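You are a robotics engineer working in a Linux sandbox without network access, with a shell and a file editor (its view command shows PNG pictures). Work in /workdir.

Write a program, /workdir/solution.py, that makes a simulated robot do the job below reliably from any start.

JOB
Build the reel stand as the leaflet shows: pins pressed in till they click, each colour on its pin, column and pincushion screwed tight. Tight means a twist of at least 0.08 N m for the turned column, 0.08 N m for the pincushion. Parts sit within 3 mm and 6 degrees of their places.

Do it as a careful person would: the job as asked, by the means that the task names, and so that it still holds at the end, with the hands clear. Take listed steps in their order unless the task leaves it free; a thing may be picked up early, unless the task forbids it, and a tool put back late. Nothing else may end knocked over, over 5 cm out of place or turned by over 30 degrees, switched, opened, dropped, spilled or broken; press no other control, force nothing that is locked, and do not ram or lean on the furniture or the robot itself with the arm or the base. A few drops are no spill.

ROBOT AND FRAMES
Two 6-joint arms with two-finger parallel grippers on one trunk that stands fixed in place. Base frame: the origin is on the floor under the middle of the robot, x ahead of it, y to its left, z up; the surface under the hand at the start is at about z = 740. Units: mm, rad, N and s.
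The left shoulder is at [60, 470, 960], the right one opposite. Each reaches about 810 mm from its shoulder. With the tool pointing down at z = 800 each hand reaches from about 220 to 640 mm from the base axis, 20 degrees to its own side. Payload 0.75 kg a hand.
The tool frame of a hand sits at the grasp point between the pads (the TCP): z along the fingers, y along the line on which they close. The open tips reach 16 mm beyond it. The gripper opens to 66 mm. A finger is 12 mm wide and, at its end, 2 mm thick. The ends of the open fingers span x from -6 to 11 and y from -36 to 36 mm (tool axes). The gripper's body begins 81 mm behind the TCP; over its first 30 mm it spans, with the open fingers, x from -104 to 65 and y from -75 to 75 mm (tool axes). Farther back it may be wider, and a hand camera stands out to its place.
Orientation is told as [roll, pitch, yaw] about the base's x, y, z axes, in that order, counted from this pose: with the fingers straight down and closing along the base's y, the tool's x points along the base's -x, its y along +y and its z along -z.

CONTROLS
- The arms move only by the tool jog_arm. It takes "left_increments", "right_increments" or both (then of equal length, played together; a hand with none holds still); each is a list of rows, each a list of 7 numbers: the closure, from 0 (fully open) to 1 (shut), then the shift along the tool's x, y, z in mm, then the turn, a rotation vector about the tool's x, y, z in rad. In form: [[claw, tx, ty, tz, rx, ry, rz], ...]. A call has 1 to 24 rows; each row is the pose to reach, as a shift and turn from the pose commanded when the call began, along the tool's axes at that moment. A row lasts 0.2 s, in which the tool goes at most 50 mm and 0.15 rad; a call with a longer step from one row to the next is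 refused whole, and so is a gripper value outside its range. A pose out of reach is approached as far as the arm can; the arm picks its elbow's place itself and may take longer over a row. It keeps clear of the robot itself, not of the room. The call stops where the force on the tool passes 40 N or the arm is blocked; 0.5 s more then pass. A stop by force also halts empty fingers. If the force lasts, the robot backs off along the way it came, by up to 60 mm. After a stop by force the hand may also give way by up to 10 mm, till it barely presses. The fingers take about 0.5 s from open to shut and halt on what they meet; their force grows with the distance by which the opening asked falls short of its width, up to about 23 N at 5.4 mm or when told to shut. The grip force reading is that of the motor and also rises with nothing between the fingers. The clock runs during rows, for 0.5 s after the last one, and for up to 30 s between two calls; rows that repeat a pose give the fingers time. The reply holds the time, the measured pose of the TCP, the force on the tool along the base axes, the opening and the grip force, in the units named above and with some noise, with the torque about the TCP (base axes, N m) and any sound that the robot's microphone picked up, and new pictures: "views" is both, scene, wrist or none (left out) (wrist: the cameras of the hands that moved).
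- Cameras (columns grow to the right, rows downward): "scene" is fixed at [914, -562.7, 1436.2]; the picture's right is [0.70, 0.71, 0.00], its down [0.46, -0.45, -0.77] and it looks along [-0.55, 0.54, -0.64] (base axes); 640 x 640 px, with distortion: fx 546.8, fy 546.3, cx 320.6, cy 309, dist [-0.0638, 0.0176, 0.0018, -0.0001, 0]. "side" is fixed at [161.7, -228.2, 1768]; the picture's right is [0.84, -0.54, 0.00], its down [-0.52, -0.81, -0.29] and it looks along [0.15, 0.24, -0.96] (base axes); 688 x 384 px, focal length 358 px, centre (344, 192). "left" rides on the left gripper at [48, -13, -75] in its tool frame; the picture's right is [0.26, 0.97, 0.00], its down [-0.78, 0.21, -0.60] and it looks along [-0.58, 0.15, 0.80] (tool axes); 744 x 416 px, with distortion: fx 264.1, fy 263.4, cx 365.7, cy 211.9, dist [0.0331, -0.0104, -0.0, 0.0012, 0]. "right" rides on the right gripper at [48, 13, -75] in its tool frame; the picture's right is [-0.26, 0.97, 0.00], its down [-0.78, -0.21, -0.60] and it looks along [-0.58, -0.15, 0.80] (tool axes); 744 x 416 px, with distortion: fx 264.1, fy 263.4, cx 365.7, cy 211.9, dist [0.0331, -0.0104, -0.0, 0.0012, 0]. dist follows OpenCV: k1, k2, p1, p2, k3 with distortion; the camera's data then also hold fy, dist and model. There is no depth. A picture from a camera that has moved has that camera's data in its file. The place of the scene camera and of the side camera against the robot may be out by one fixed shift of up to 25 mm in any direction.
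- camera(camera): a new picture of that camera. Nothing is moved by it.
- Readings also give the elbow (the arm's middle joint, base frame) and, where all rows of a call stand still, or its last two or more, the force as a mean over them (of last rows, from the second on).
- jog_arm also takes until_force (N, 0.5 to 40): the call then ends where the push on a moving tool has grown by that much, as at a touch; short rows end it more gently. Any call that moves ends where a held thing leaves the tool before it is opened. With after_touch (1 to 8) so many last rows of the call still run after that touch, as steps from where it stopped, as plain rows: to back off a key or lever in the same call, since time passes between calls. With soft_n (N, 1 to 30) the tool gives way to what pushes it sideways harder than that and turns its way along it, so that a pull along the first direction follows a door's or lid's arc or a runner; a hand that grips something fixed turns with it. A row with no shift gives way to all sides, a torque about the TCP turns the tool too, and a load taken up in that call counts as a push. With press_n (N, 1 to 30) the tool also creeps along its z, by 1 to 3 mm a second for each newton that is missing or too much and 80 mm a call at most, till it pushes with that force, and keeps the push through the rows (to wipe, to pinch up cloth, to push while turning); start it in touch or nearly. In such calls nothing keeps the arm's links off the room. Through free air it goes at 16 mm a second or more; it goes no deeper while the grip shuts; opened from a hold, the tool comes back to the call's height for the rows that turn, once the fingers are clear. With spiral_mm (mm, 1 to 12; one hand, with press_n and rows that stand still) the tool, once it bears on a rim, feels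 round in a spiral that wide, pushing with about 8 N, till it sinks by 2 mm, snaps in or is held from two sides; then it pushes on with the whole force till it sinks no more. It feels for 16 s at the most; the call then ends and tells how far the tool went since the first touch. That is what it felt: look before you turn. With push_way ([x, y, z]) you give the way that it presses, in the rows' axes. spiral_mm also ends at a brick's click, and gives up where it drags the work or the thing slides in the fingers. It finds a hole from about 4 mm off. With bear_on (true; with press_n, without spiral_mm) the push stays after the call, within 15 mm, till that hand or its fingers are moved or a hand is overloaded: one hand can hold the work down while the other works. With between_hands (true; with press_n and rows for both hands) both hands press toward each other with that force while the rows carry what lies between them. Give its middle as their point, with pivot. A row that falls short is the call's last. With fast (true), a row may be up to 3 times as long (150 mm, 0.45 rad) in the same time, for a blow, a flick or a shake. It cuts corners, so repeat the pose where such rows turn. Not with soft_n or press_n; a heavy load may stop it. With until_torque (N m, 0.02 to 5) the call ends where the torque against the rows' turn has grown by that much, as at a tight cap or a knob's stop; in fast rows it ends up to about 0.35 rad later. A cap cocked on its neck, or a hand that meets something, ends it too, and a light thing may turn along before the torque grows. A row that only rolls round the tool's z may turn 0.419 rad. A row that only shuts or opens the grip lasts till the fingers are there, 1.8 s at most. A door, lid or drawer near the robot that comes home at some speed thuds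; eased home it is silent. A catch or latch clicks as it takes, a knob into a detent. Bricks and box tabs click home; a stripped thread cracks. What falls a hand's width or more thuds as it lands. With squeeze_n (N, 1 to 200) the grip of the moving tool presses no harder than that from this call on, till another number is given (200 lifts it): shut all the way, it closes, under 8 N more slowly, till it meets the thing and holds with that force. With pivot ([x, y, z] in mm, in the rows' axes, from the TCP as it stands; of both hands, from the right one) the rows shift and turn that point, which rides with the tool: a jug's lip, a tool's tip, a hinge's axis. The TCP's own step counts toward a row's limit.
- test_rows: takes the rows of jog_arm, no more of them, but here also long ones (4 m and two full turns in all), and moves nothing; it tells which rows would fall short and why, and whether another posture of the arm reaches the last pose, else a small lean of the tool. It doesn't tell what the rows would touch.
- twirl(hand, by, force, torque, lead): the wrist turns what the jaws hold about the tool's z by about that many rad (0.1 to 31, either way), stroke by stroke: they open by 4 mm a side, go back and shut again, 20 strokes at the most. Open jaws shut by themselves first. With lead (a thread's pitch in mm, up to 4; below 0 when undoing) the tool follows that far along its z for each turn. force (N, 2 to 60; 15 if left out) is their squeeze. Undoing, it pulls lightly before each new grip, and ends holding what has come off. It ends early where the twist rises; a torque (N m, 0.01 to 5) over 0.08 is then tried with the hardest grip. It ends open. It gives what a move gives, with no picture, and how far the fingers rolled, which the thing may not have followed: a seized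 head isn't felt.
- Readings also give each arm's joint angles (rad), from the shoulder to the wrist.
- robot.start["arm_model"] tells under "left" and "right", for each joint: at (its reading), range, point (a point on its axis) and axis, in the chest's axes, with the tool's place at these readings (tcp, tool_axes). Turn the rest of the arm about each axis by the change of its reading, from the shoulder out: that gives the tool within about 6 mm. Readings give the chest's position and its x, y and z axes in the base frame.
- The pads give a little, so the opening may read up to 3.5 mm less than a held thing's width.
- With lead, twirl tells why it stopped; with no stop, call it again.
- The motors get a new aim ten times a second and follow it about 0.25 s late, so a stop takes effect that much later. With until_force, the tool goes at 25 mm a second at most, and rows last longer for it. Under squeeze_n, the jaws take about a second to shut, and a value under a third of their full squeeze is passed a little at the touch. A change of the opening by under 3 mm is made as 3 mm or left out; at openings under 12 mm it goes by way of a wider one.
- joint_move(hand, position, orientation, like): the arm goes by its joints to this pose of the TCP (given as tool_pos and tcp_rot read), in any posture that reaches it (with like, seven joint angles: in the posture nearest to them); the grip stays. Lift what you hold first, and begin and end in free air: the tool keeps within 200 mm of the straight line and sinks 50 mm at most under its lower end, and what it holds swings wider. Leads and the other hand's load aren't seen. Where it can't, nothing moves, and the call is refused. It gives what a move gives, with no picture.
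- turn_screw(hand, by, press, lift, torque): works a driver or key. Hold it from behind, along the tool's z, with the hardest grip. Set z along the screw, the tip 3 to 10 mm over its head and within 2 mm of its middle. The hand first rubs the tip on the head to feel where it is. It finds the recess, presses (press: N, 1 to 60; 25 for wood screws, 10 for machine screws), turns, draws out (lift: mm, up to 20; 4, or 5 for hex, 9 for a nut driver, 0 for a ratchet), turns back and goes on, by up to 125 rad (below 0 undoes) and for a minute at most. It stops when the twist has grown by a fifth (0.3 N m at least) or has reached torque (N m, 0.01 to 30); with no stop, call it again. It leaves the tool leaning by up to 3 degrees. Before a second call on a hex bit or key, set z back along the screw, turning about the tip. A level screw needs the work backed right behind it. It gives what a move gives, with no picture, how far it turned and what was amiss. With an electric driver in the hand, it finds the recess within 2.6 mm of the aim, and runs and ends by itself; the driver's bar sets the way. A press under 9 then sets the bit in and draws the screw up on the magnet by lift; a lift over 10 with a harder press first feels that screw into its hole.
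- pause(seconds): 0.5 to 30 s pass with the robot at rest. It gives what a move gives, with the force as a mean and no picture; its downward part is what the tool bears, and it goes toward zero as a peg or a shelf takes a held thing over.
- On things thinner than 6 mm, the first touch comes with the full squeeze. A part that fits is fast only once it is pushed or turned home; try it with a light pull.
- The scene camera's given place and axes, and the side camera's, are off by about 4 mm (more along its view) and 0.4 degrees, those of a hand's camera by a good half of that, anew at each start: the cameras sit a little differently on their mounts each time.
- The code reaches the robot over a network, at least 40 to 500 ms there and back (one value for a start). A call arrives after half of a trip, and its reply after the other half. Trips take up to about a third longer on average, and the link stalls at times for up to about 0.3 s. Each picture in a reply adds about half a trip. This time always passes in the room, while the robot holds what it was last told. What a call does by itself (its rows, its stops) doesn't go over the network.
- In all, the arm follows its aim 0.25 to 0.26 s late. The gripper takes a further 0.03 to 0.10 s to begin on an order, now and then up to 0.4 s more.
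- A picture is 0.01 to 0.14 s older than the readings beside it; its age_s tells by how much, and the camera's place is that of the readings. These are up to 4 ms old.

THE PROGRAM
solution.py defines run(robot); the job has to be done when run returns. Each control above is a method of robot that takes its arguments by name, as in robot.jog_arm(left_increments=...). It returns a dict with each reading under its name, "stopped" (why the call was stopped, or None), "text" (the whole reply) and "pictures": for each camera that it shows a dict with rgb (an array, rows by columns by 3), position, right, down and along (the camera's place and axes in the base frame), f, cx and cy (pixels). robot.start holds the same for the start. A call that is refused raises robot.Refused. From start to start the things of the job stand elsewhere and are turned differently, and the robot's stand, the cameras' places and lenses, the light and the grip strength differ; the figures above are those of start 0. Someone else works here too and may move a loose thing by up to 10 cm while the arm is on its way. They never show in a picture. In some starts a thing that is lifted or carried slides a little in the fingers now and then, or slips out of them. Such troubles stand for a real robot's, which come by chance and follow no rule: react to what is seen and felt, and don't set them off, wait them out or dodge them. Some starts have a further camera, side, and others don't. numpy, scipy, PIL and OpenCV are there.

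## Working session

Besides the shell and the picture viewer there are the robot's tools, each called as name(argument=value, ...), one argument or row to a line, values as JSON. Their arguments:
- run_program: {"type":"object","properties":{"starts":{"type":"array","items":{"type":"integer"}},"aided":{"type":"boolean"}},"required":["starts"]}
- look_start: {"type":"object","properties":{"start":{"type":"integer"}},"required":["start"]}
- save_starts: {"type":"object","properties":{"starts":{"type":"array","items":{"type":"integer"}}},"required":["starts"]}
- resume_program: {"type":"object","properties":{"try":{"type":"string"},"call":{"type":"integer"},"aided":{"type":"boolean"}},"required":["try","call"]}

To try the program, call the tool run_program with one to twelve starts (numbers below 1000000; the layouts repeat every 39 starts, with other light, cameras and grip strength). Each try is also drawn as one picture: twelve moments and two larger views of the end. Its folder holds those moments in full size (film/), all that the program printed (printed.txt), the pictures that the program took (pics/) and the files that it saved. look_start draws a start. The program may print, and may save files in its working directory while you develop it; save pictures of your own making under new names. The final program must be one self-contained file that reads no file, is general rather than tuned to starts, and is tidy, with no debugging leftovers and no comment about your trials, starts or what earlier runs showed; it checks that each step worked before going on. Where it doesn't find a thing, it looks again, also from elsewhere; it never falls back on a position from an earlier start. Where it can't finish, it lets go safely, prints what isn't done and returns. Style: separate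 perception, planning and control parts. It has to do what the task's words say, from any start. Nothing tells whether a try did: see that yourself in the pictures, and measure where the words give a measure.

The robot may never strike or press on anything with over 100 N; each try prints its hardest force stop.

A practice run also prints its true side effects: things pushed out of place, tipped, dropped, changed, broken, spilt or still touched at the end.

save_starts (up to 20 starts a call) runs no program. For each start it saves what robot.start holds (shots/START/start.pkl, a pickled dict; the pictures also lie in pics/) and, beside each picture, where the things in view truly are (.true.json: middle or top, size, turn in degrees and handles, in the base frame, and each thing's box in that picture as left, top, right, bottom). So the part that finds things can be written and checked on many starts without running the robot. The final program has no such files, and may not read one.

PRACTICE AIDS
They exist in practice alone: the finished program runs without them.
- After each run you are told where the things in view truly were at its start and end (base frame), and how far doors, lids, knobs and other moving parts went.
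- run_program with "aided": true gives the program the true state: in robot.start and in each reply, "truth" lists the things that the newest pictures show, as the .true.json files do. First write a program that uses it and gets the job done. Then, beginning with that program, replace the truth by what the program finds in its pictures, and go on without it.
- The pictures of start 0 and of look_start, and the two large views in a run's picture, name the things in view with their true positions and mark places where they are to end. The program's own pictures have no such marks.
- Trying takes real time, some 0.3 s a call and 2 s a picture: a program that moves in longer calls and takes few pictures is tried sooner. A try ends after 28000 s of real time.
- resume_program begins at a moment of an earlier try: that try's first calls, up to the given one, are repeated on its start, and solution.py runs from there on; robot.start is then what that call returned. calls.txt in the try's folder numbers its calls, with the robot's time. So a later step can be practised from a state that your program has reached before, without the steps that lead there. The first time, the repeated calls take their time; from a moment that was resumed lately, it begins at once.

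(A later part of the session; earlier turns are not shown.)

run_program(
  starts=[306,259,304,198,310,311,313,314,317,318,320,321],
  aided=true,
)

```text
start 306: the program ran to its end; ended at 1565 s after 611 calls; force stops 0; side effects: none; picture: runs/034_start306/film.png
truly, at the start (base frame, mm): large reel middle [328.0, 43.0, 765.0], turned 31.0 degrees; large reel middle [518.0, 268.0, 767.0], turned -160.0 degrees; large reel middle [416.0, -185.0, 767.0], turned 5.0 degrees; large reel middle [532.0, 197.0, 767.0], turned 148.0 degrees; small reel middle [493.0, -463.0, 760.0], turned 116.0 degrees; small reel middle [465.0, -362.0, 760.0], turned 39.0 degrees; small reel middle [501.0, -210.0, 760.0], turned -150.0 degrees; upper tier middle [618.0, -360.0, 765.0], turned -4.0 degrees; silver thimble middle [377.0, -27.0, 757.0], turned -180.0 degrees; reel pin middle [593.0, 225.0, 774.0], turned -90.0 degrees; reel pin middle [593.0, 170.0, 774.0], turned -90.0 degrees; reel pin middle [593.0, 115.0, 774.0], turned -90.0 degrees; reel pin middle [593.0, 60.0, 774.0], turned -90.0 degrees; turned column middle [598.0, -230.0, 807.0], turned -90.0 degrees; pincushion middle [426.0, 54.0, 766.0], turned 108.0 degrees; stand parts board middle [498.0, -90.0, 749.0], turned -90.0 degrees
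truly, at the end (base frame, mm): large reel middle [497.0, -45.0, 793.0], turned -89.0 degrees; large reel middle [497.0, -135.0, 793.0], turned -162.0 degrees; large reel middle [587.0, -136.0, 793.0], turned -9.0 degrees; large reel middle [587.0, -46.0, 793.0], turned 26.0 degrees; small reel middle [517.0, -64.0, 858.0], turned 72.0 degrees; small reel middle [517.0, -116.0, 858.0], turned 22.0 degrees; small reel middle [567.0, -116.0, 858.0], turned -146.0 degrees; upper tier middle [542.0, -90.0, 857.0], turned -90.0 degrees; silver thimble middle [568.0, -64.0, 855.0], turned 121.0 degrees; reel pin middle [497.0, -46.0, 791.0], turned -48.0 degrees; turned column middle [542.0, -91.0, 824.0], turned -15.0 degrees; pincushion middle [542.0, -91.0, 896.0], turned 40.0 degrees
upper tier: the upper tier is not where it was
The reel stand is built.

start 259: the program ran to its end; ended at 1778 s after 666 calls; force stops 0; side effects: none; picture: runs/034_start259/film.png
truly, at the start (base frame, mm): large reel middle [354.0, 283.0, 767.0], turned 155.0 degrees; large reel middle [463.0, 279.0, 767.0], turned -151.0 degrees; large reel middle [479.0, 114.0, 767.0], turned -95.0 degrees; large reel middle [540.0, 256.0, 767.0], turned 123.0 degrees; small reel middle [368.0, -374.0, 760.0], turned -136.0 degrees; small reel middle [361.0, -290.0, 760.0], turned 163.0 degrees; small reel middle [525.0, -229.0, 760.0], turned -85.0 degrees; upper tier middle [525.0, -361.0, 765.0], turned 123.0 degrees; silver thimble middle [377.0, -74.0, 757.0], turned -41.0 degrees; reel pin middle [593.0, 225.0, 774.0], turned -90.0 degrees; reel pin middle [593.0, 170.0, 774.0], turned -90.0 degrees; reel pin middle [593.0, 115.0, 774.0], turned -90.0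 degrees; reel pin middle [593.0, 60.0, 774.0], turned -90.0 degrees; turned column middle [598.0, -230.0, 807.0], turned -90.0 degrees; pincushion middle [407.0, 71.0, 766.0], turned 71.0 degrees; stand parts board middle [498.0, -90.0, 749.0], turned -90.0 degrees
truly, at the end (base frame, mm): large reel middle [497.0, -45.0, 793.0], turned 50.0 degrees; large reel middle [497.0, -135.0, 793.0], turned 170.0 degrees; large reel middle [587.0, -135.0, 793.0], turned -173.0 degrees; large reel middle [588.0, -45.0, 793.0], turned 22.0 degrees; small reel middle [516.0, -65.0, 858.0], turned 110.0 degrees; small reel middle [517.0, -117.0, 858.0], turned 90.0 degrees; small reel middle [568.0, -116.0, 858.0], turned -82.0 degrees; upper tier middle [542.0, -91.0, 857.0], turned -90.0 degrees; silver thimble middle [568.0, -65.0, 855.0], turned -116.0 degrees; reel pin middle [497.0, -135.0, 791.0], turned -73.0 degrees; reel pin middle [587.0, -45.0, 791.0], turned -169.0 degrees; reel pin middle [497.0, -45.0, 791.0], turned -94.0 degrees; turned column middle [542.0, -90.0, 824.0], turned -30.0 degrees; pincushion middle [542.0, -90.0, 896.0], turned -19.0 degrees
thimble: the thimble is not where it was
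The reel stand is built.

start 304: the program ran to its end; ended at 1781 s after 677 calls; force stops 0; side effects: none; picture: runs/034_start304/film.png
truly, at the start (base frame, mm): large reel middle [426.0, 90.0, 767.0], turned 13.0 degrees; large reel middle [509.0, 193.0, 767.0], turned 47.0 degrees; large reel middle [345.0, 204.0, 767.0], turned -142.0 degrees; large reel middle [415.0, 243.0, 767.0], turned 4.0 degrees; small reel middle [492.0, -458.0, 760.0], turned 169.0 degrees; small reel middle [326.0, -372.0, 754.0], turned -76.0 degrees; small reel middle [342.0, 15.0, 760.0], turned -23.0 degrees; upper tier middle [637.0, -347.0, 765.0], turned -42.0 degrees; silver thimble middle [533.0, -228.0, 757.0], turned -175.0 degrees; reel pin middle [593.0, 225.0, 774.0], turned -90.0 degrees; reel pin middle [593.0, 170.0, 774.0], turned -90.0 degrees; reel pin middle [593.0, 115.0, 774.0], turned -90.0 degrees; reel pin middle [593.0, 60.0, 774.0], turned -90.0 degrees; turned column middle [598.0, -230.0, 807.0], turned -90.0 degrees; pincushion middle [396.0, -97.0, 766.0], turned -10.0 degrees; stand parts board middle [498.0, -90.0, 749.0], turned -90.0 degrees
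truly, at the end (base frame, mm): large reel middle [497.0, -46.0, 793.0], turned -17.0 degrees; large reel middle [496.0, -137.0, 793.0], turned 88.0 degrees; large reel middle [587.0, -136.0, 793.0], turned 142.0 degrees; large reel middle [586.0, -46.0, 793.0], turned 103.0 degrees; small reel middle [515.0, -66.0, 858.0], turned -129.0 degrees; small reel middle [517.0, -118.0, 858.0], turned 51.0 degrees; small reel middle [567.0, -117.0, 858.0], turned 23.0 degrees; upper tier middle [541.0, -91.0, 857.0], turned -89.0 degrees; silver thimble middle [566.0, -65.0, 855.0], turned 156.0 degrees; reel pin middle [497.0, -46.0, 791.0], turned -168.0 degrees; reel pin middle [497.0, -136.0, 791.0], turned 166.0 degrees; reel pin middle [587.0, -46.0, 790.0], turned -121.0 degrees; turned column middle [542.0, -91.0, 824.0], turned -15.0 degrees; pincushion middle [542.0, -91.0, 896.0], turned -26.0 degrees
yellow reel: the yellow reel is not where it was
The reel stand is built.

start 198: the program ran to its end; ended at 1600 s after 620 calls; force stops 0; side effects: none; picture: runs/034_start198/film.png
truly, at the start (base frame, mm): large reel middle [401.0, 274.0, 767.0], turned -43.0 degrees; large reel middle [375.0, 179.0, 767.0], turned -95.0 degrees; large reel middle [490.0, 64.0, 767.0], turned 2.0 degrees; large reel middle [290.0, 265.0, 767.0], turned -63.0 degrees; small reel middle [435.0, -296.0, 760.0], turned -36.0 degrees; small reel middle [274.0, -402.0, 756.0], turned 88.0 degrees; small reel middle [265.0, -154.0, 751.0], turned -98.0 degrees; upper tier middle [362.0, -413.0, 765.0], turned 8.0 degrees; silver thimble middle [315.0, 20.0, 757.0], turned -19.0 degrees; reel pin middle [543.0, 225.0, 774.0], turned -90.0 degrees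; reel pin middle [543.0, 170.0, 774.0], turned -90.0 degrees; reel pin middle [543.0, 115.0, 774.0], turned -90.0 degrees; reel pin middle [543.0, 60.0, 774.0], turned -90.0 degrees; turned column middle [548.0, -230.0, 807.0], turned -90.0 degrees; pincushion middle [376.0, -63.0, 766.0], turned 177.0 degrees; stand parts board middle [448.0, -90.0, 749.0], turned -90.0 degrees
truly, at the end (base frame, mm): large reel middle [447.0, -46.0, 793.0], turned 9.0 degrees; large reel middle [447.0, -136.0, 793.0], turned -5.0 degrees; large reel middle [537.0, -136.0, 793.0], turned 16.0 degrees; large reel middle [537.0, -46.0, 793.0], turned 25.0 degrees; small reel middle [467.0, -64.0, 858.0], turned -38.0 degrees; small reel middle [466.0, -116.0, 858.0], turned -20.0 degrees; small reel middle [519.0, -116.0, 858.0], turned -22.0 degrees; upper tier middle [493.0, -91.0, 857.0], turned -90.0 degrees; silver thimble middle [520.0, -65.0, 855.0], turned -50.0 degrees; reel pin middle [447.0, -46.0, 790.0], turned -148.0 degrees; reel pin middle [447.0, -136.0, 790.0], turned -117.0 degrees; reel pin middle [537.0, -136.0, 791.0], turned -134.0 degrees; reel pin middle [537.0, -46.0, 791.0], turned -120.0 degrees; turned column middle [492.0, -91.0, 824.0], turned 44.0 degrees; pincushion middle [492.0, -91.0, 896.0], turned 159.0 degrees; teal stitched napkin middle [636.0, 502.0, 741.0], its own corners [[768.0, 381.0, 741.0], [759.0, 625.0, 742.0], [512.0, 618.0, 741.0], [521.0, 375.0, 743.0]], 100% lying open
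pin for the green reel: the pin did not click
pin for the green reel: the pin did not click
The reel stand is built.

start 310: the program ran to its end; ended at 1475 s after 572 calls; force stops 0; side effects: none; picture: runs/034_start310/film.png
truly, at the start (base frame, mm): large reel middle [322.0, 215.0, 767.0], turned 135.0 degrees; large reel middle [396.0, 216.0, 767.0], turned 54.0 degrees; large reel middle [280.0, 118.0, 765.0], turned 120.0 degrees; large reel middle [494.0, 251.0, 767.0], turned -117.0 degrees; small reel middle [331.0, -466.0, 760.0], turned -112.0 degrees; small reel middle [427.0, -459.0, 760.0], turned -163.0 degrees; small reel middle [599.0, -277.0, 760.0], turned -94.0 degrees; upper tier middle [538.0, -430.0, 765.0], turned -77.0 degrees; silver thimble middle [326.0, -188.0, 757.0], turned -11.0 degrees; reel pin middle [543.0, 225.0, 774.0], turned -90.0 degrees; reel pin middle [543.0, 170.0, 774.0], turned -90.0 degrees; reel pin middle [543.0, 115.0, 774.0], turned -90.0 degrees; reel pin middle [543.0, 60.0, 774.0], turned -90.0 degrees; turned column middle [548.0, -230.0, 807.0], turned -90.0 degrees; pincushion middle [356.0, -62.0, 766.0], turned -39.0 degrees; stand parts board middle [448.0, -90.0, 749.0], turned -90.0 degrees
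truly, at the end (base frame, mm): large reel middle [447.0, -46.0, 793.0], turned -149.0 degrees; large reel middle [448.0, -137.0, 793.0], turned 146.0 degrees; large reel middle [537.0, -136.0, 793.0], turned 21.0 degrees; large reel middle [538.0, -47.0, 793.0], turned -20.0 degrees; small reel middle [466.0, -66.0, 858.0], turned 126.0 degrees; small reel middle [466.0, -117.0, 858.0], turned -113.0 degrees; small reel middle [517.0, -117.0, 858.0], turned -111.0 degrees; upper tier middle [492.0, -92.0, 857.0], turned -91.0 degrees; silver thimble middle [518.0, -65.0, 855.0], turned -101.0 degrees; reel pin middle [447.0, -46.0, 791.0], turned -176.0 degrees; reel pin middle [447.0, -136.0, 791.0], turned -109.0 degrees; reel pin middle [537.0, -136.0, 791.0], turned -137.0 degrees; reel pin middle [537.0, -46.0, 791.0], turned -146.0 degrees; turned column middle [492.0, -91.0, 824.0], turned 44.0 degrees; pincushion middle [492.0, -91.0, 896.0], turned -133.0 degrees; teal stitched napkin middle [636.0, 502.0, 741.0], its own corners [[768.0, 381.0, 741.0], [759.0, 625.0, 742.0], [512.0, 618.0, 741.0], [521.0, 375.0, 743.0]], 100% lying open
The reel stand is built.

start 311: the program ran to its end; ended at 1734 s after 614 calls; force stops 0; side effects: none; picture: runs/034_start311/film.png
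truly, at the start (base frame, mm): large reel middle [438.0, 259.0, 767.0], turned 117.0 degrees; large reel middle [394.0, -151.0, 767.0], turned -78.0 degrees; large reel middle [497.0, 136.0, 767.0], turned 48.0 degrees; large reel middle [280.0, 219.0, 765.0], turned 93.0 degrees; small reel middle [515.0, -373.0, 760.0], turned -31.0 degrees; small reel middle [267.0, -354.0, 751.0], turned -81.0 degrees; small reel middle [334.0, -132.0, 760.0], turned -162.0 degrees; upper tier middle [462.0, -250.0, 765.0], turned -10.0 degrees; silver thimble middle [270.0, -98.0, 748.0], turned 88.0 degrees; reel pin middle [543.0, 275.0, 774.0], turned -90.0 degrees; reel pin middle [543.0, 220.0, 774.0], turned -90.0 degrees; reel pin middle [543.0, 165.0, 774.0], turned -90.0 degrees; reel pin middle [543.0, 110.0, 774.0], turned -90.0 degrees; turned column middle [548.0, -180.0, 807.0], turned -90.0 degrees; pincushion middle [371.0, 30.0, 766.0], turned 47.0 degrees; stand parts board middle [448.0, -40.0, 749.0], turned -90.0 degrees
truly, at the end (base frame, mm): large reel middle [447.0, 4.0, 793.0], turned 157.0 degrees; large reel middle [447.0, -86.0, 793.0], turned -67.0 degrees; large reel middle [536.0, -86.0, 793.0], turned 46.0 degrees; large reel middle [537.0, 3.0, 793.0], turned -112.0 degrees; small reel middle [465.0, -16.0, 858.0], turned 108.0 degrees; small reel middle [466.0, -67.0, 858.0], turned -172.0 degrees; small reel middle [517.0, -68.0, 858.0], turned -154.0 degrees; upper tier middle [492.0, -41.0, 857.0], turned -90.0 degrees; silver thimble middle [517.0, -16.0, 855.0], turned 166.0 degrees; reel pin middle [537.0, -86.0, 791.0], turned -121.0 degrees; reel pin middle [537.0, 4.0, 790.0], turned -45.0 degrees; reel pin middle [447.0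, 4.0, 790.0], turned -124.0 degrees; turned column middle [492.0, -41.0, 824.0], turned -45.0 degrees; pincushion middle [492.0, -41.0, 896.0], turned -20.0 degrees; teal stitched napkin middle [636.0, 552.0, 741.0], its own corners [[768.0, 430.0, 741.0], [759.0, 674.0, 742.0], [513.0, 668.0, 741.0], [521.0, 424.0, 743.0]], 100% lying open
thimble: the thimble does not get to its place
The reel stand is built.

start 313: the program ran to its end; ended at 1654 s after 578 calls; force stops 0; side effects: none; picture: runs/034_start313/film.png
truly, at the start (base frame, mm): large reel middle [290.0, 238.0, 767.0], turned -46.0 degrees; large reel middle [298.0, 2.0, 767.0], turned -95.0 degrees; large reel middle [438.0, 276.0, 767.0], turned -176.0 degrees; large reel middle [496.0, 197.0, 767.0], turned -5.0 degrees; small reel middle [407.0, -364.0, 760.0], turned -78.0 degrees; small reel middle [312.0, -403.0, 760.0], turned -43.0 degrees; small reel middle [330.0, -148.0, 760.0], turned -101.0 degrees; upper tier middle [399.0, -468.0, 765.0], turned -175.0 degrees; silver thimble middle [314.0, 70.0, 757.0], turned -124.0 degrees; reel pin middle [543.0, 225.0, 774.0], turned -90.0 degrees; reel pin middle [543.0, 170.0, 774.0], turned -90.0 degrees; reel pin middle [543.0, 115.0, 774.0], turned -90.0 degrees; reel pin middle [543.0, 60.0, 774.0], turned -90.0 degrees; turned column middle [548.0, -230.0, 807.0], turned -90.0 degrees; pincushion middle [384.0, 9.0, 766.0], turned 178.0 degrees; stand parts board middle [448.0, -90.0, 749.0], turned -90.0 degrees
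truly, at the end (base frame, mm): large reel middle [447.0, -47.0, 793.0], turned 45.0 degrees; large reel middle [447.0, -137.0, 793.0], turned -135.0 degrees; large reel middle [536.0, -137.0, 793.0], turned -146.0 degrees; large reel middle [537.0, -46.0, 793.0], turned 72.0 degrees; small reel middle [465.0, -66.0, 858.0], turned -5.0 degrees; small reel middle [466.0, -118.0, 858.0], turned 96.0 degrees; small reel middle [517.0, -118.0, 858.0], turned -86.0 degrees; upper tier middle [491.0, -92.0, 857.0], turned -90.0 degrees; silver thimble middle [517.0, -67.0, 855.0], turned -152.0 degrees; reel pin middle [447.0, -47.0, 791.0], turned -166.0 degrees; reel pin middle [447.0, -137.0, 791.0], turned -153.0 degrees; reel pin middle [537.0, -137.0, 790.0], turned -121.0 degrees; reel pin middle [537.0, -47.0, 791.0], turned -84.0 degrees; turned column middle [492.0, -92.0, 824.0], turned 45.0 degrees; pincushion middle [492.0, -92.0, 896.0], turned 169.0 degrees; teal stitched napkin middle [636.0, 502.0, 741.0], its own corners [[768.0, 380.0, 741.0], [759.0, 624.0, 742.0], [513.0, 618.0, 741.0], [521.0, 374.0, 743.0]], 100% lying open
pincushion: the pincushion is not where it was
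The reel stand is built.

start 314: the program ran to its end; ended at 1445 s after 566 calls; force stops 0; side effects: none; picture: runs/034_start314/film.png
truly, at the start (base frame, mm): large reel middle [307.0, 113.0, 767.0], turned 16.0 degrees; large reel middle [362.0, -1.0, 767.0], turned -102.0 degrees; large reel middle [461.0, 173.0, 767.0], turned 162.0 degrees; large reel middle [440.0, 77.0, 767.0], turned -153.0 degrees; small reel middle [622.0, -382.0, 756.0], turned -63.0 degrees; small reel middle [487.0, -558.0, 760.0], turned 30.0 degrees; small reel middle [314.0, -183.0, 760.0], turned 169.0 degrees; upper tier middle [386.0, -559.0, 765.0], turned -14.0 degrees; silver thimble middle [309.0, -248.0, 757.0], turned 88.0 degrees; reel pin middle [543.0, 125.0, 774.0], turned -90.0 degrees; reel pin middle [543.0, 70.0, 774.0], turned -90.0 degrees; reel pin middle [543.0, 15.0, 774.0], turned -90.0 degrees; reel pin middle [543.0, -40.0, 774.0], turned -90.0 degrees; turned column middle [548.0, -330.0, 807.0], turned -90.0 degrees; pincushion middle [364.0, -120.0, 766.0], turned 54.0 degrees; stand parts board middle [448.0, -190.0, 749.0], turned -90.0 degrees
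truly, at the end (base frame, mm): large reel middle [446.0, -146.0, 793.0], turned -22.0 degrees; large reel middle [447.0, -236.0, 793.0], turned -128.0 degrees; large reel middle [536.0, -237.0, 793.0], turned 110.0 degrees; large reel middle [537.0, -147.0, 793.0], turned 177.0 degrees; small reel middle [466.0, -165.0, 858.0], turned -67.0 degrees; small reel middle [466.0, -217.0, 858.0], turned 75.0 degrees; small reel middle [517.0, -218.0, 858.0], turned 122.0 degrees; upper tier middle [492.0, -191.0, 857.0], turned -90.0 degrees; silver thimble middle [518.0, -166.0, 855.0], turned -150.0 degrees; reel pin middle [447.0, -146.0, 791.0], turned -45.0 degrees; reel pin middle [447.0, -236.0, 791.0], turned -89.0 degrees; reel pin middle [537.0, -146.0, 791.0], turned -164.0 degrees; reel pin middle [537.0, -236.0, 790.0], turned -137.0 degrees; turned column middle [492.0, -191.0, 824.0], turned 60.0 degrees; pincushion middle [492.0, -191.0, 896.0], turned 38.0 degrees; stand parts board middle [448.0, -190.0, 749.0], turned -90.0 degrees
The reel stand is built.

start 317: the program ran to its end; ended at 1808 s after 640 calls; force stops 0; side effects: none; picture: runs/034_start317/film.png
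truly, at the start (base frame, mm): large reel middle [393.0, 298.0, 765.0], turned -146.0 degrees; large reel middle [502.0, 118.0, 767.0], turned -12.0 degrees; large reel middle [504.0, 184.0, 767.0], turned -91.0 degrees; large reel middle [291.0, 140.0, 767.0], turned -154.0 degrees; small reel middle [274.0, -342.0, 756.0], turned -111.0 degrees; small reel middle [595.0, -348.0, 760.0], turned 176.0 degrees; small reel middle [310.0, -278.0, 760.0], turned 178.0 degrees; upper tier middle [434.0, -343.0, 765.0], turned 6.0 degrees; silver thimble middle [264.0, -178.0, 749.0], turned 84.0 degrees; reel pin middle [543.0, 225.0, 774.0], turned -90.0 degrees; reel pin middle [543.0, 170.0, 774.0], turned -90.0 degrees; reel pin middle [543.0, 115.0, 774.0], turned -90.0 degrees; reel pin middle [543.0, 60.0, 774.0], turned -90.0 degrees; turned column middle [548.0, -230.0, 807.0], turned -90.0 degrees; pincushion middle [456.0, 40.0, 766.0], turned 165.0 degrees; stand parts board middle [448.0, -90.0, 749.0], turned -90.0 degrees
truly, at the end (base frame, mm): large reel middle [447.0, -46.0, 793.0], turned 80.0 degrees; large reel middle [448.0, -136.0, 793.0], turned -118.0 degrees; large reel middle [538.0, -136.0, 793.0], turned -158.0 degrees; large reel middle [538.0, -45.0, 793.0], turned 157.0 degrees; small reel middle [473.0, -60.0, 858.0], turned 140.0 degrees; small reel middle [461.0, -110.0, 858.0], turned -171.0 degrees; small reel middle [511.0, -122.0, 858.0], turned -123.0 degrees; upper tier middle [492.0, -91.0, 857.0], turned -104.0 degrees; silver thimble middle [527.0, -101.0, 855.0], turned 159.0 degrees; reel pin middle [538.0, -46.0, 791.0], turned -165.0 degrees; reel pin middle [448.0, -136.0, 790.0], turned -150.0 degrees; reel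 pin middle [448.0, -46.0, 791.0], turned -138.0 degrees; turned column middle [493.0, -91.0, 824.0], turned 30.0 degrees; pincushion middle [456.0, 40.0, 766.0], turned 165.0 degrees; teal stitched napkin middle [636.0, 502.0, 741.0], its own corners [[768.0, 380.0, 741.0], [759.0, 624.0, 742.0], [513.0, 618.0, 741.0], [521.0, 374.0, 743.0]], 100% lying open; stand parts board middle [448.0, -90.0, 749.0], turned -90.0 degrees
thimble: the thimble does not go in
thimble: the thimble is nowhere to be seen
thimble: the thimble is nowhere to be seen
thimble: the thimble is nowhere to be seen
thimble: the thimble is nowhere to be seen
thimble: the thimble is nowhere to be seen
thimble: the thimble is nowhere to be seen
thimble: the thimble is nowhere to be seen
Not done: thimble, check of the loaded tier, turn of the loaded tier, pincushion, check of the whole

start 318: the program ran to its end; ended at 1507 s after 579 calls; force stops 0; side effects: none; picture: runs/034_start318/film.png
truly, at the start (base frame, mm): large reel middle [306.0, 134.0, 767.0], turned 46.0 degrees; large reel middle [394.0, 289.0, 767.0], turned -97.0 degrees; large reel middle [275.0, 276.0, 764.0], turned 19.0 degrees; large reel middle [484.0, 300.0, 765.0], turned 153.0 degrees; small reel middle [296.0, -453.0, 760.0], turned -54.0 degrees; small reel middle [423.0, -311.0, 760.0], turned -67.0 degrees; small reel middle [314.0, -123.0, 760.0], turned 87.0 degrees; upper tier middle [582.0, -414.0, 765.0], turned -85.0 degrees; silver thimble middle [498.0, 104.0, 757.0], turned 28.0 degrees; reel pin middle [543.0, 225.0, 774.0], turned -90.0 degrees; reel pin middle [543.0, 170.0, 774.0], turned -90.0 degrees; reel pin middle [543.0, 115.0, 774.0], turned -90.0 degrees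; reel pin middle [543.0, 60.0, 774.0], turned -90.0 degrees; turned column middle [548.0, -230.0, 807.0], turned -90.0 degrees; pincushion middle [376.0, -101.0, 766.0], turned 82.0 degrees; stand parts board middle [448.0, -90.0, 749.0], turned -90.0 degrees
truly, at the end (base frame, mm): large reel middle [447.0, -45.0, 793.0], turned 21.0 degrees; large reel middle [448.0, -135.0, 793.0], turned 143.0 degrees; large reel middle [537.0, -136.0, 793.0], turned 93.0 degrees; large reel middle [537.0, -46.0, 793.0], turned 23.0 degrees; small reel middle [466.0, -65.0, 858.0], turned 127.0 degrees; small reel middle [466.0, -116.0, 858.0], turned -97.0 degrees; small reel middle [518.0, -117.0, 858.0], turned 176.0 degrees; upper tier middle [492.0, -91.0, 857.0], turned -90.0 degrees; silver thimble middle [518.0, -65.0, 855.0], turned 78.0 degrees; reel pin middle [447.0, -46.0, 791.0], turned -164.0 degrees; reel pin middle [447.0, -136.0, 791.0], turned -91.0 degrees; reel pin middle [537.0, -136.0, 791.0], turned -120.0 degrees; reel pin middle [537.0, -46.0, 791.0], turned -146.0 degrees; turned column middle [492.0, -91.0, 824.0], turned 30.0 degrees; pincushion middle [492.0, -91.0, 896.0], turned 65.0 degrees; teal stitched napkin middle [636.0, 502.0, 741.0], its own corners [[768.0, 381.0, 741.0], [759.0, 625.0, 742.0], [512.0, 618.0, 741.0], [521.0, 375.0, 743.0]], 100% lying open
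The reel stand is built.

start 320: the program ran to its end; ended at 1679 s after 575 calls; force stops 0; side effects: none; picture: runs/034_start320/film.png
truly, at the start (base frame, mm): large reel middle [387.0, 357.0, 767.0], turned -14.0 degrees; large reel middle [294.0, 277.0, 767.0], turned 149.0 degrees; large reel middle [291.0, 4.0, 767.0], turned -113.0 degrees; large reel middle [494.0, 350.0, 767.0], turned 146.0 degrees; small reel middle [297.0, -263.0, 760.0], turned 143.0 degrees; small reel middle [333.0, -210.0, 760.0], turned 119.0 degrees; small reel middle [268.0, -192.0, 751.0], turned -74.0 degrees; upper tier middle [582.0, -314.0, 765.0], turned 117.0 degrees; silver thimble middle [499.0, -171.0, 757.0], turned 20.0 degrees; reel pin middle [543.0, 325.0, 774.0], turned -90.0 degrees; reel pin middle [543.0, 270.0, 774.0], turned -90.0 degrees; reel pin middle [543.0, 215.0, 774.0], turned -90.0 degrees; reel pin middle [543.0, 160.0, 774.0], turned -90.0 degrees; turned column middle [548.0, -130.0, 807.0], turned -90.0 degrees; pincushion middle [372.0, 161.0, 766.0], turned -84.0 degrees; stand parts board middle [448.0, 10.0, 749.0], turned -90.0 degrees
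truly, at the end (base frame, mm): large reel middle [450.0, 55.0, 793.0], turned -112.0 degrees; large reel middle [449.0, -35.0, 793.0], turned -129.0 degrees; large reel middle [538.0, -36.0, 793.0], turned 160.0 degrees; large reel middle [539.0, 54.0, 793.0], turned 56.0 degrees; small reel middle [468.0, 36.0, 858.0], turned 24.0 degrees; small reel middle [468.0, -15.0, 858.0], turned 20.0 degrees; small reel middle [519.0, -16.0, 858.0], turned -53.0 degrees; upper tier middle [494.0, 10.0, 857.0], turned -91.0 degrees; silver thimble middle [521.0, 36.0, 855.0], turned -39.0 degrees; reel pin middle [449.0, 55.0, 791.0], turned -120.0 degrees; reel pin middle [448.0, -35.0, 791.0], turned -73.0 degrees; reel pin middle [539.0, 54.0, 791.0], turned -115.0 degrees; reel pin middle [538.0, -36.0, 791.0], turned -87.0 degrees; turned column middle [494.0, 10.0, 824.0], turned 0.0 degrees; pincushion middle [494.0, 10.0, 896.0], turned 107.0 degrees; teal stitched napkin middle [636.0, 602.0, 741.0], its own corners [[768.0, 481.0, 741.0], [759.0, 725.0, 742.0], [512.0, 718.0, 741.0], [521.0, 475.0, 743.0]], 100% lying open
pincushion: the pincushion is not where it was
The reel stand is built.

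start 321: the program ran to its end; ended at 1745 s after 610 calls; force stops 0; side effects: none; picture: runs/034_start321/film.png
truly, at the start (base frame, mm): large reel middle [296.0, 118.0, 767.0], turned -29.0 degrees; large reel middle [450.0, 308.0, 764.0], turned 42.0 degrees; large reel middle [484.0, 77.0, 767.0], turned 58.0 degrees; large reel middle [323.0, 283.0, 767.0], turned -25.0 degrees; small reel middle [344.0, -433.0, 760.0], turned 145.0 degrees; small reel middle [398.0, -321.0, 760.0], turned 144.0 degrees; small reel middle [292.0, -141.0, 760.0], turned 47.0 degrees; upper tier middle [489.0, -400.0, 765.0], turned -166.0 degrees; silver thimble middle [433.0, -208.0, 757.0], turned 40.0 degrees; reel pin middle [543.0, 225.0, 774.0], turned -90.0 degrees; reel pin middle [543.0, 170.0, 774.0], turned -90.0 degrees; reel pin middle [543.0, 115.0, 774.0], turned -90.0 degrees; reel pin middle [543.0, 60.0, 774.0], turned -90.0 degrees; turned column middle [548.0, -230.0, 807.0], turned -90.0 degrees; pincushion middle [359.0, -44.0, 766.0], turned 179.0 degrees; stand parts board middle [448.0, -90.0, 749.0], turned -90.0 degrees
truly, at the end (base frame, mm): large reel middle [449.0, -45.0, 793.0], turned -71.0 degrees; large reel middle [448.0, -136.0, 793.0], turned -104.0 degrees; large reel middle [538.0, -135.0, 793.0], turned 95.0 degrees; large reel middle [538.0, -46.0, 793.0], turned 44.0 degrees; small reel middle [469.0, -63.0, 858.0], turned -113.0 degrees; small reel middle [467.0, -115.0, 858.0], turned 154.0 degrees; small reel middle [517.0, -117.0, 858.0], turned -90.0 degrees; upper tier middle [493.0, -91.0, 857.0], turned -93.0 degrees; silver thimble middle [520.0, -66.0, 855.0], turned 83.0 degrees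; reel pin middle [448.0, -136.0, 790.0], turned -46.0 degrees; reel pin middle [538.0, -46.0, 791.0], turned -44.0 degrees; reel pin middle [538.0, -136.0, 791.0], turned -138.0 degrees; turned column middle [493.0, -91.0, 824.0], turned 44.0 degrees; pincushion middle [493.0, -91.0, 896.0], turned 100.0 degrees; teal stitched napkin middle [636.0, 502.0, 741.0], its own corners [[768.0, 381.0, 741.0], [759.0, 625.0, 742.0], [512.0, 618.0, 741.0], [521.0, 375.0, 743.0]], 100% lying open; stand parts board middle [448.0, -90.0, 749.0], turned -90.0 degrees
pincushion: the pincushion is not where it was
The reel stand is built.
```

```bash
cd /workdir; sed -n '/= thimble t/,$p' runs/034_start317/dev.log | grep -v '^    \(self\|return\|~\|\^\|step\|hold\|if\|raise\|PIN\|arm\|[a-z]\)\|^  File\|Traceback\|^$\|^<run\|CHECKP\|^   *[~^]\|>> lower' | sed -E 's/ +/ /g; s/\[ /[/g; s/ \]/]/g' | cut -c1-200 | head -150
```

```text
========== thimble t1064 cpu119
>> plan thimble cost 7.8 right pitch 2 to [-147.78 92.22 9.] 3.2s
#412 t1080 travel r err[3.6 2. 1.5] F[0 0 0] open28.8
#412 see r q0.99 n78 tool[-0. -0.2 0.4] base[-0.7 -0.7] | tier2.4 w 2/-88
settle thimble 0.76
#412 see r q0.86 n153 tool[0. 0. 0.] base[-0.7 -0.7] | thimble q0.72 n75 d[0. 0. -0.] [-0. -0.1 -0.] z2.9 err[1. -1.3 -0.] tilt 90/90 yaw 172/84 | tier2.4 w 2/-88
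#413 t1083 approach r err[1.2 0.4 -0.2] F[-1 -2 2] open28.8
#413 see r q0.70 n180 tool[-0.1 0.2 0.5] base[-0.7 -0.7] | thimble q0.45 n96 d[-0.3 -0.2 -0.5] [0. 1.7 0.5] z2.4 err[0.8 -1.6 -0.2] tilt 88/90 yaw 179/84 | tier2.4 w 2/-88
#414 see r q0.82 n161 tool[-0. -0. -0.1] base[-0.7 -0.7] | thimble q0.63 n77 d[-0.1 0. 0.] [0.1 0.4 0.3] z2.5 err[-0.2 -1.6 -0.1] tilt 88/90 yaw 175/84 | tier2.4 w 2/-88
#415 t1086 pick r err[-0.1 0.3 -0.6] F[1 1 -2] open16.1
#416 t1088 pick r err[-1.9 -1. -1.] F[0 0 -2] open16.1
#416 see r q1.00 n75 tool[0.2 -0. -0.1] base[-0.7 -0.7] | held err[-0. -0.7 -0.3] tilt 87/90 yaw -177/85 | tier2.4 w 2/-88
>> plan_put cost 0.2 pitch -3 arc 0 0.0s
#418 t1096 travel r err[0.3 -1.4 -0.6] F[-2 -2 2] open16.1
#418 see r q0.73 n269 tool[-0.6 0.9 0.9] base[0.2 -0.6] | held err[0.6 0.7 -0.8] tilt 89/93 yaw 79/-48 | tier2.4 w 3/-88
#419 t1098 approach r err[-0.2 -1.4 -2.7] F[-4 -6 2] open16.1
#419 see r q0.76 n113 tool[0.1 -0. 0.4] base[-0.8 -0.5] | held err[-0.1 0.5 -0.3] tilt 90/94 yaw -169/-49 | tier2.4 w 3/-88
#420 t1100 approach r err[1.1 1.7 2.4] F[-2 -3 1] open16.1
#421 t1102 approach r err[0. -1. -0.8] F[-4 -6 2] open16.1
>> line_up miss[0.01 -1.02 2.28] offset[0. 0.] 0.2s
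#422 t1104 new r err[1.6 1.7 1.8] F[2 1 1] open16.1
#423 t1106 new r err[1.2 1.3 2.4] F[0 0 6] open16.1
#424 t1107 new r err[1.3 1.5 5.4] F[-1 -2 7] open16.1
>> sink thimble miss[1.21 1.36 -0.69] entry 0.0 0.0s
>> relax pad[-137.8 102.5 8.7] open 29.0 0.0s
#426 t1111 withdraw r err[-1.4 -0.9 -2.3] F[0 1 -3] open29.0
>> plan thimble cost 5.4 left pitch -30 to [23.81 26.9 97.94] 0.9s
#427 t1117 travel r err[2.8 0.2 -0.1] F[3 1 1] open29.0
#428 t1122 travel l err[-0.3 2.4 -1.6] F[-5 4 1] open29.0
#428 see l q0.75 n264 tool[1.8 -0.3 -0.8] base[-0.1 -1.] | tier2.4 w 3/-88
settle thimble 0.64
#428 see l q0.72 n318 tool[0.2 -0.1 -0.1] base[-0.1 -1.] | thimble q0.61 n54 d[0.1 -0.1 0.2] [-0.3 0.3 -0.1] z9.4 err[0.5 -0.8 1.2] tilt 91/90 yaw -134/-45 | tier2.4 w 3/-88
#429 t1126 approach l err[0.5 2.4 -1.2] F[-3 2 2] open29.0
#429 see l q0.69 n192 tool[0.1 0.3 0.4] base[-0.2 -1.1] | thimble q0.63 n80 d[-0.1 -0. -0.1] [0.2 -0.2 0.8] z9.3 err[0.2 -0.8 1.1] tilt 91/90 yaw -134/-45 | tier2.4 w 3/-88
#430 t1128 approach l err[0.9 -0. 0.1] F[-2 3 2] open29.0
#430 see l q0.65 n202 tool[-0.2 0.3 0.1] base[-0.1 -1.3] | thimble q0.60 n76 d[-0.1 0. -0.1] [-0.3 0.3 0.2] z9.2 err[0.1 -0.7 0.9] tilt 91/90 yaw -134/-45 | tier2.4 w 3/-88
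#431 see l q0.61 n224 tool[0. 0.1 -0.1] base[0. -0.9] | thimble q0.62 n65 d[0.1 -0.1 -0.] [-0. -0. -0.1] z9.2 err[0.5 -1.1 -0.1] tilt 91/90 yaw -135/-45 | tier2.4 w 3/-88
#432 t1131 pick l err[0.6 0.3 -0.3] F[4 -4 -3] open16.1
#433 t1133 pick l err[-0.1 0.7 -1.5] F[1 0 -2] open16.1
#433 see l q0.75 n245 tool[-0.2 -0.3 -0.2] base[-0.2 -0.8] | held err[1.2 -0.7 0.1] tilt 91/90 yaw -140/-45 | tier2.4 w 3/-88
>> plan_put cost 1.9 pitch 60 arc 0 0.0s
#435 t1141 travel l err[-3. 1. -5.4] F[-5 5 1] open16.1
#435 see l q0.65 n488 tool[1.2 0.7 0.3] base[-0.7 -0.7] | held err[-1.1 1.1 -0.6] tilt 0/1 yaw -88/-133 | tier2.0 w 2/-88
#436 t1144 approach l err[-0.7 1.9 -0.5] F[1 -1 1] open16.1
#436 see l q0.67 n530 tool[-0.3 -0.2 -0.1] base[-0.7 -0.4] | held err[-0.7 1.1 -1.3] tilt 0/0 yaw -88/-133 | tier1.8 w 2/-88
#437 t1147 approach l err[-0.6 1.3 -5.2] F[-5 4 1] open16.1
#438 t1149 approach l err[0.5 -0.3 -1.1] F[-1 1 1] open16.1
>> line_up miss[0.55 -0.38 14.36] offset[0. 0.] 0.9s
#439 t1151 new l err[0.9 -0.1 1.2] F[0 0 1] open16.1
#440 t1152 new l err[2.7 -0.3 3.5] F[2 -1 1] open16.1
>> sink thimble miss[1.02 -0.17 12.89] entry 12.4 0.0s
#441 t1154 put l err[-0.7 -1.3 2.2] F[1 -1 -2] open16.1
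#441 see l q0.68 n477 tool[-0.4 -0. -0.3] base[-0.9 -0.3] | held err[-0.7 1.1 -0.7] tilt 0/1 yaw -88/-133 | tier1.9 w 2/-88
#442 t1158 approach l err[-0.4 0.2 -0.5] F[-4 3 1] open16.1
#442 see l q0.67 n514 tool[0.3 0.1 0.6] base[-1.2 -0.2] | held err[-0.8 1. -0.5] tilt 0/1 yaw -88/-132 | tier1.9 w 2/-88
>> line_up miss[-0.58 0.32 15.56] offset[-0.91 0.09] 0.9s
#443 t1160 new l err[-1.2 0.1 -2.9] F[-6 4 1] open16.1
#444 t1162 new l err[-0.7 -0.4 0.6] F[-4 3 1] open16.1
#445 t1163 new l err[1. -1.3 3.9] F[2 0 1] open16.1
>> sink thimble miss[-1.06 -0.09 10.97] entry 12.4 0.0s
#446 t1165 put l err[0.6 -0. 2.8] F[2 -1 -2] open16.1
#446 see l q0.68 n496 tool[-0.5 -0.1 -0.6] base[-1.2 -0.] | held err[-0.9 1.6 -0.4] tilt 0/0 yaw -87/-132 | tier0.6 w 1/-89
REFIT track_load thimble d[-0.2 3.3 1.3] [13.1 0.6 0.] err[-0.9 2.4 0.7] tilt 13/0 yaw -87/-132
#447 t1169 approach l err[1.1 -0.1 0.8] F[-3 4 2] open16.1
#447 see l q0.59 n460 tool[1. 0.6 0.] base[-1.3 -0.4] | held err[-1.6 2.4 0.1] tilt 0/13 yaw -87/-133 | tier0.4 w 1/-89
#448 t1172 approach l err[1.3 -0.9 3.] F[-2 2 2] open16.1
#449 t1174 approach l err[1. -0.1 1.5] F[-2 2 1] open16.1
#450 t1176 approach l err[-0.7 -0.5 -0.2] F[-5 3 1] open16.1
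>> line_up miss[-0.82 0.02 15.21] offset[-0.18 0.53] 0.9s
#451 t1178 new l err[-0.8 -0.9 1.7] F[-5 4 2] open16.1
#452 t1179 new l err[-0.2 -1.5 4.4] F[-5 2 4] open16.1
>> sink thimble miss[-0.98 -0.43 13.83] entry 12.4 0.0s
#453 t1181 put l err[0.2 -0.5 1.9] F[1 -2 -3] open16.1
#453 see l q0.65 n338 tool[-0.3 -0. -0.] base[-1.1 -0.5] | held err[-0.7 3.3 0.2] tilt 0/14 yaw -88/-133 | tier0.2 w 1/-89
#454 t1184 approach l err[-0.4 1.1 -1.] F[-5 4 2] open16.1
#454 see l q0.58 n532 tool[0.3 0.1 0.1] base[-1.2 -0.7] | held err[-0.7 2.8 -0.6] tilt 1/13 yaw -87/-133 | tier0.3 w 1/-89
#455 t1187 approach l err[-1.2 0.2 -1.] F[-5 4 2] open16.1
#456 t1189 approach l err[0.5 -1.2 -0.8] F[-4 2 2] open16.1
#457 t1191 approach l err[1.7 -0.3 2.] F[-2 2 2] open16.1
#458 t1193 approach l err[1.5 0.3 1.6] F[-2 2 1] open16.1
>> line_up miss[2.17 2.08 16.99] offset[0.71 1.75] 0.8s
#459 t1195 new l err[0.9 0.1 1.6] F[-1 2 2] open16.1
#460 t1196 new l err[1. 0.3 2.5] F[-4 3 3] open16.1
#461 t1198 new l err[1.7 -0.4 5.2] F[0 1 1] open16.1
>> sink thimble miss[1.64 1.99 11.69] entry 12.4 0.0s
#462 t1200 put l err[0.2 0.6 0.7] F[3 -2 -3] open16.1
#462 see l q0.69 n351 tool[-0.2 -0. -0.1] base[-1.4 -0.8] | held err[-1.5 3.1 0.] tilt 0/14 yaw -87/-133 | tier-6.0 -6/-95
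#463 t1203 approach l err[-0.2 0.8 -1.] F[-5 4 3] open16.1
#463 see l q0.63 n507 tool[0.2 -0.1 0.1] base[-1.2 -0.8] | held err[-1.5 2.7 -0.6] tilt 1/13 yaw -87/-133 | tier-7.3 -7/-96
#464 t1206 approach l err[-0.7 0.2 -0.7] F[-6 5 2] open16.1
>> line_up miss[-0.45 -0.24 14.71] offset[0.29 -0.45] 0.9s
#465 t1207 new l err[-0.6 -0.6 1.7] F[-4 4 2] open16.1
#466 t1209 new l err[0.4 -1. 4.3] F[-3 2 4] open16.1
>> sink thimble miss[-0.36 -1.07 13.78] entry 12.4 0.0s
#467 t1211 put l err[0.8 -0.7 3.8] F[6 -4 -3] open16.1
#467 see l q0.66 n326 tool[-0.2 -0.1 0.] base[-1.1 -0.7] | held err[-0.4 3. 0.3] tilt 1/14 yaw -88/-134 | tier-9.2 -9/-99
#468 t1214 approach l err[-0.2 0.2 -0.6] F[-2 2 2] open16.1
#468 see l q0.62 n508 tool[0.3 0.1 -0.3] base[-1.3 -1.] | held err[-0.6 2.2 -0.5] tilt 0/13 yaw -88/-134 | tier-9.7 -9/-99
>> line_up miss[-0.23 2.69 14.53] offset[-0.43 1.99] 0.9s
#469 t1216 new l err[-0.3 -0.1 1.1] F[-5 4 3] open16.1
#470 t1218 new l err[0.5 -0.2 3.3] F[-4 3 3] open16.1
>> sink thimble miss[-0.29 2.32 12.45] entry 12.4 0.0s
#471 t1220 put l err[-0.1 -0.3 3.1] F[5 -2 -3] open16.1
#471 see l q0.64 n310 tool[-0.2 -0.2 0.1] base[-1.2 -0.7] | held err[-0.6 3. -0.3] tilt 1/14 yaw -87/-133 | tier-12.2 12/-102
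#472 t1223 approach l err[-0.1 0.8 -1.] F[-5 5 2] open16.1
#472 see l q0.61 n480 tool[0.2 0. 0.1] base[-1.3 -0.8] | held err[-0.6 2.1 -0.5] tilt 0/13 yaw -87/-133 | tier-12.9 12/-102
#473 t1226 approach l err[1.2 -0.8 2.3] F[-3 2 2] open16.1
#474 t1228 approach l err[-0.3 -0.1 -1.2] F[-6 5 2] open16.1
>> line_up miss[1.15 -1.04 14.14] offset[1.62 -0.97] 0.8s
#475 t1230 new l err[0.6 -1. 2.5] F[-1 0 0] open16.1
#476 t1231 new l err[0.4 -1. 4.5] F[-1 1 2] open16.1
>> sink thimble miss[2.28 -2.06 13.98] entry 12.4 0.0s
#477 t1233 put l err[0.1 0.2 2.8] F[5 -3 -2] open16.1
#477 see l q0.61 n310 tool[-0.1 -0.2 -0.] base[-1.3 -0.4] | held err[-1.1 3. 0.2] tilt 1/14 yaw -87/-133 | tier-14.0 14/-103
#478 t1236 approach l err[-0.8 0.6 -1.3] F[-6 4 2] open16.1
#478 see l q0.61 n485 tool[0.2 0.2 0.] base[-1.3 -0.7] | held err[-0.8 2.2 0.] tilt 0/13 yaw -87/-133 | tier-14.4 14/-103
#479 t1239 approach l err[-1. -0.1 0.8] F[-3 4 2] open16.1
#480 t1241 approach l err[-0.2 -0.2 -0.5] F[-4 4 1] open16.1
>> line_up miss[0.5 0.61 14.85] offset[0.68 0.76] 0.8s
#481 t1242 new l err[0.3 -0.7 2.2] F[-4 3 1] open16.1
#482 t1244 new l err[0.8 -1.1 4.2] F[-6 3 4] open16.1
>> sink thimble miss[1.18 0.01 13.68] entry 12.4 0.0s
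#483 t1246 put l err[0.5 -0.1 0.4] F[3 -2 -3] open16.1
#483 see l q0.61 n323 tool[-0.2 -0. 0.1] base[-1.2 -0.7] | held err[-0.4 3.1 -0.1] tilt 0/14 yaw -87/-133 | tier-14.5 14/-104
PRINT thimble: the thimble does not go in
========== thimble t1246 cpu143
#484 t1250 retreat l err[0.4 0.7 -0.4] F[1 1 -3] open16.1
>> plan_put cost inf pitch 74 arc 0 0.0s
>> plan_put cost inf pitch 74 arc 0 0.0s
>> plan_put cost inf pitch 74 arc 0 0.0s
>> plan_put cost inf pitch 74 arc 0 0.0s
>> plan_put cost inf pitch 74 arc 0 0.0s
>> plan_put cost inf pitch 74 arc 0 0.0s
>> plan_put cost inf pitch 74 arc 0 0.0s
>> plan_put cost inf pitch 74 arc 0 0.0s
>> plan_put cost inf pitch 74 arc 0 0.0s
>> plan_put cost inf pitch 74 arc 0 0.0s
>> plan_put cost inf pitch 74 arc 0 0.0s
>> plan_put cost inf pitch 74 arc 0 0.0s
>> plan_put cost inf pitch 74 arc 0 0.0s
>> plan_put cost inf pitch 74 arc 0 0.0s
>> plan_put cost inf pitch 74 arc 0 0.0s
>> plan_put cost inf pitch 74 arc 0 0.0s
>> plan_put cost inf pitch 74 arc 0 0.0s
>> plan_put cost inf pitch 74 arc 0 0.0s
>> plan_put cost inf pitch 74 arc 0 0.0s
>> plan_put cost inf pitch 74 arc 0 0.0s
>> plan_put cost inf pitch 74 arc 0 0.0s
>> plan_put cost inf pitch 74 arc 0 0.0s
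>> plan_put cost inf pitch 74 arc 0 0.0s
```

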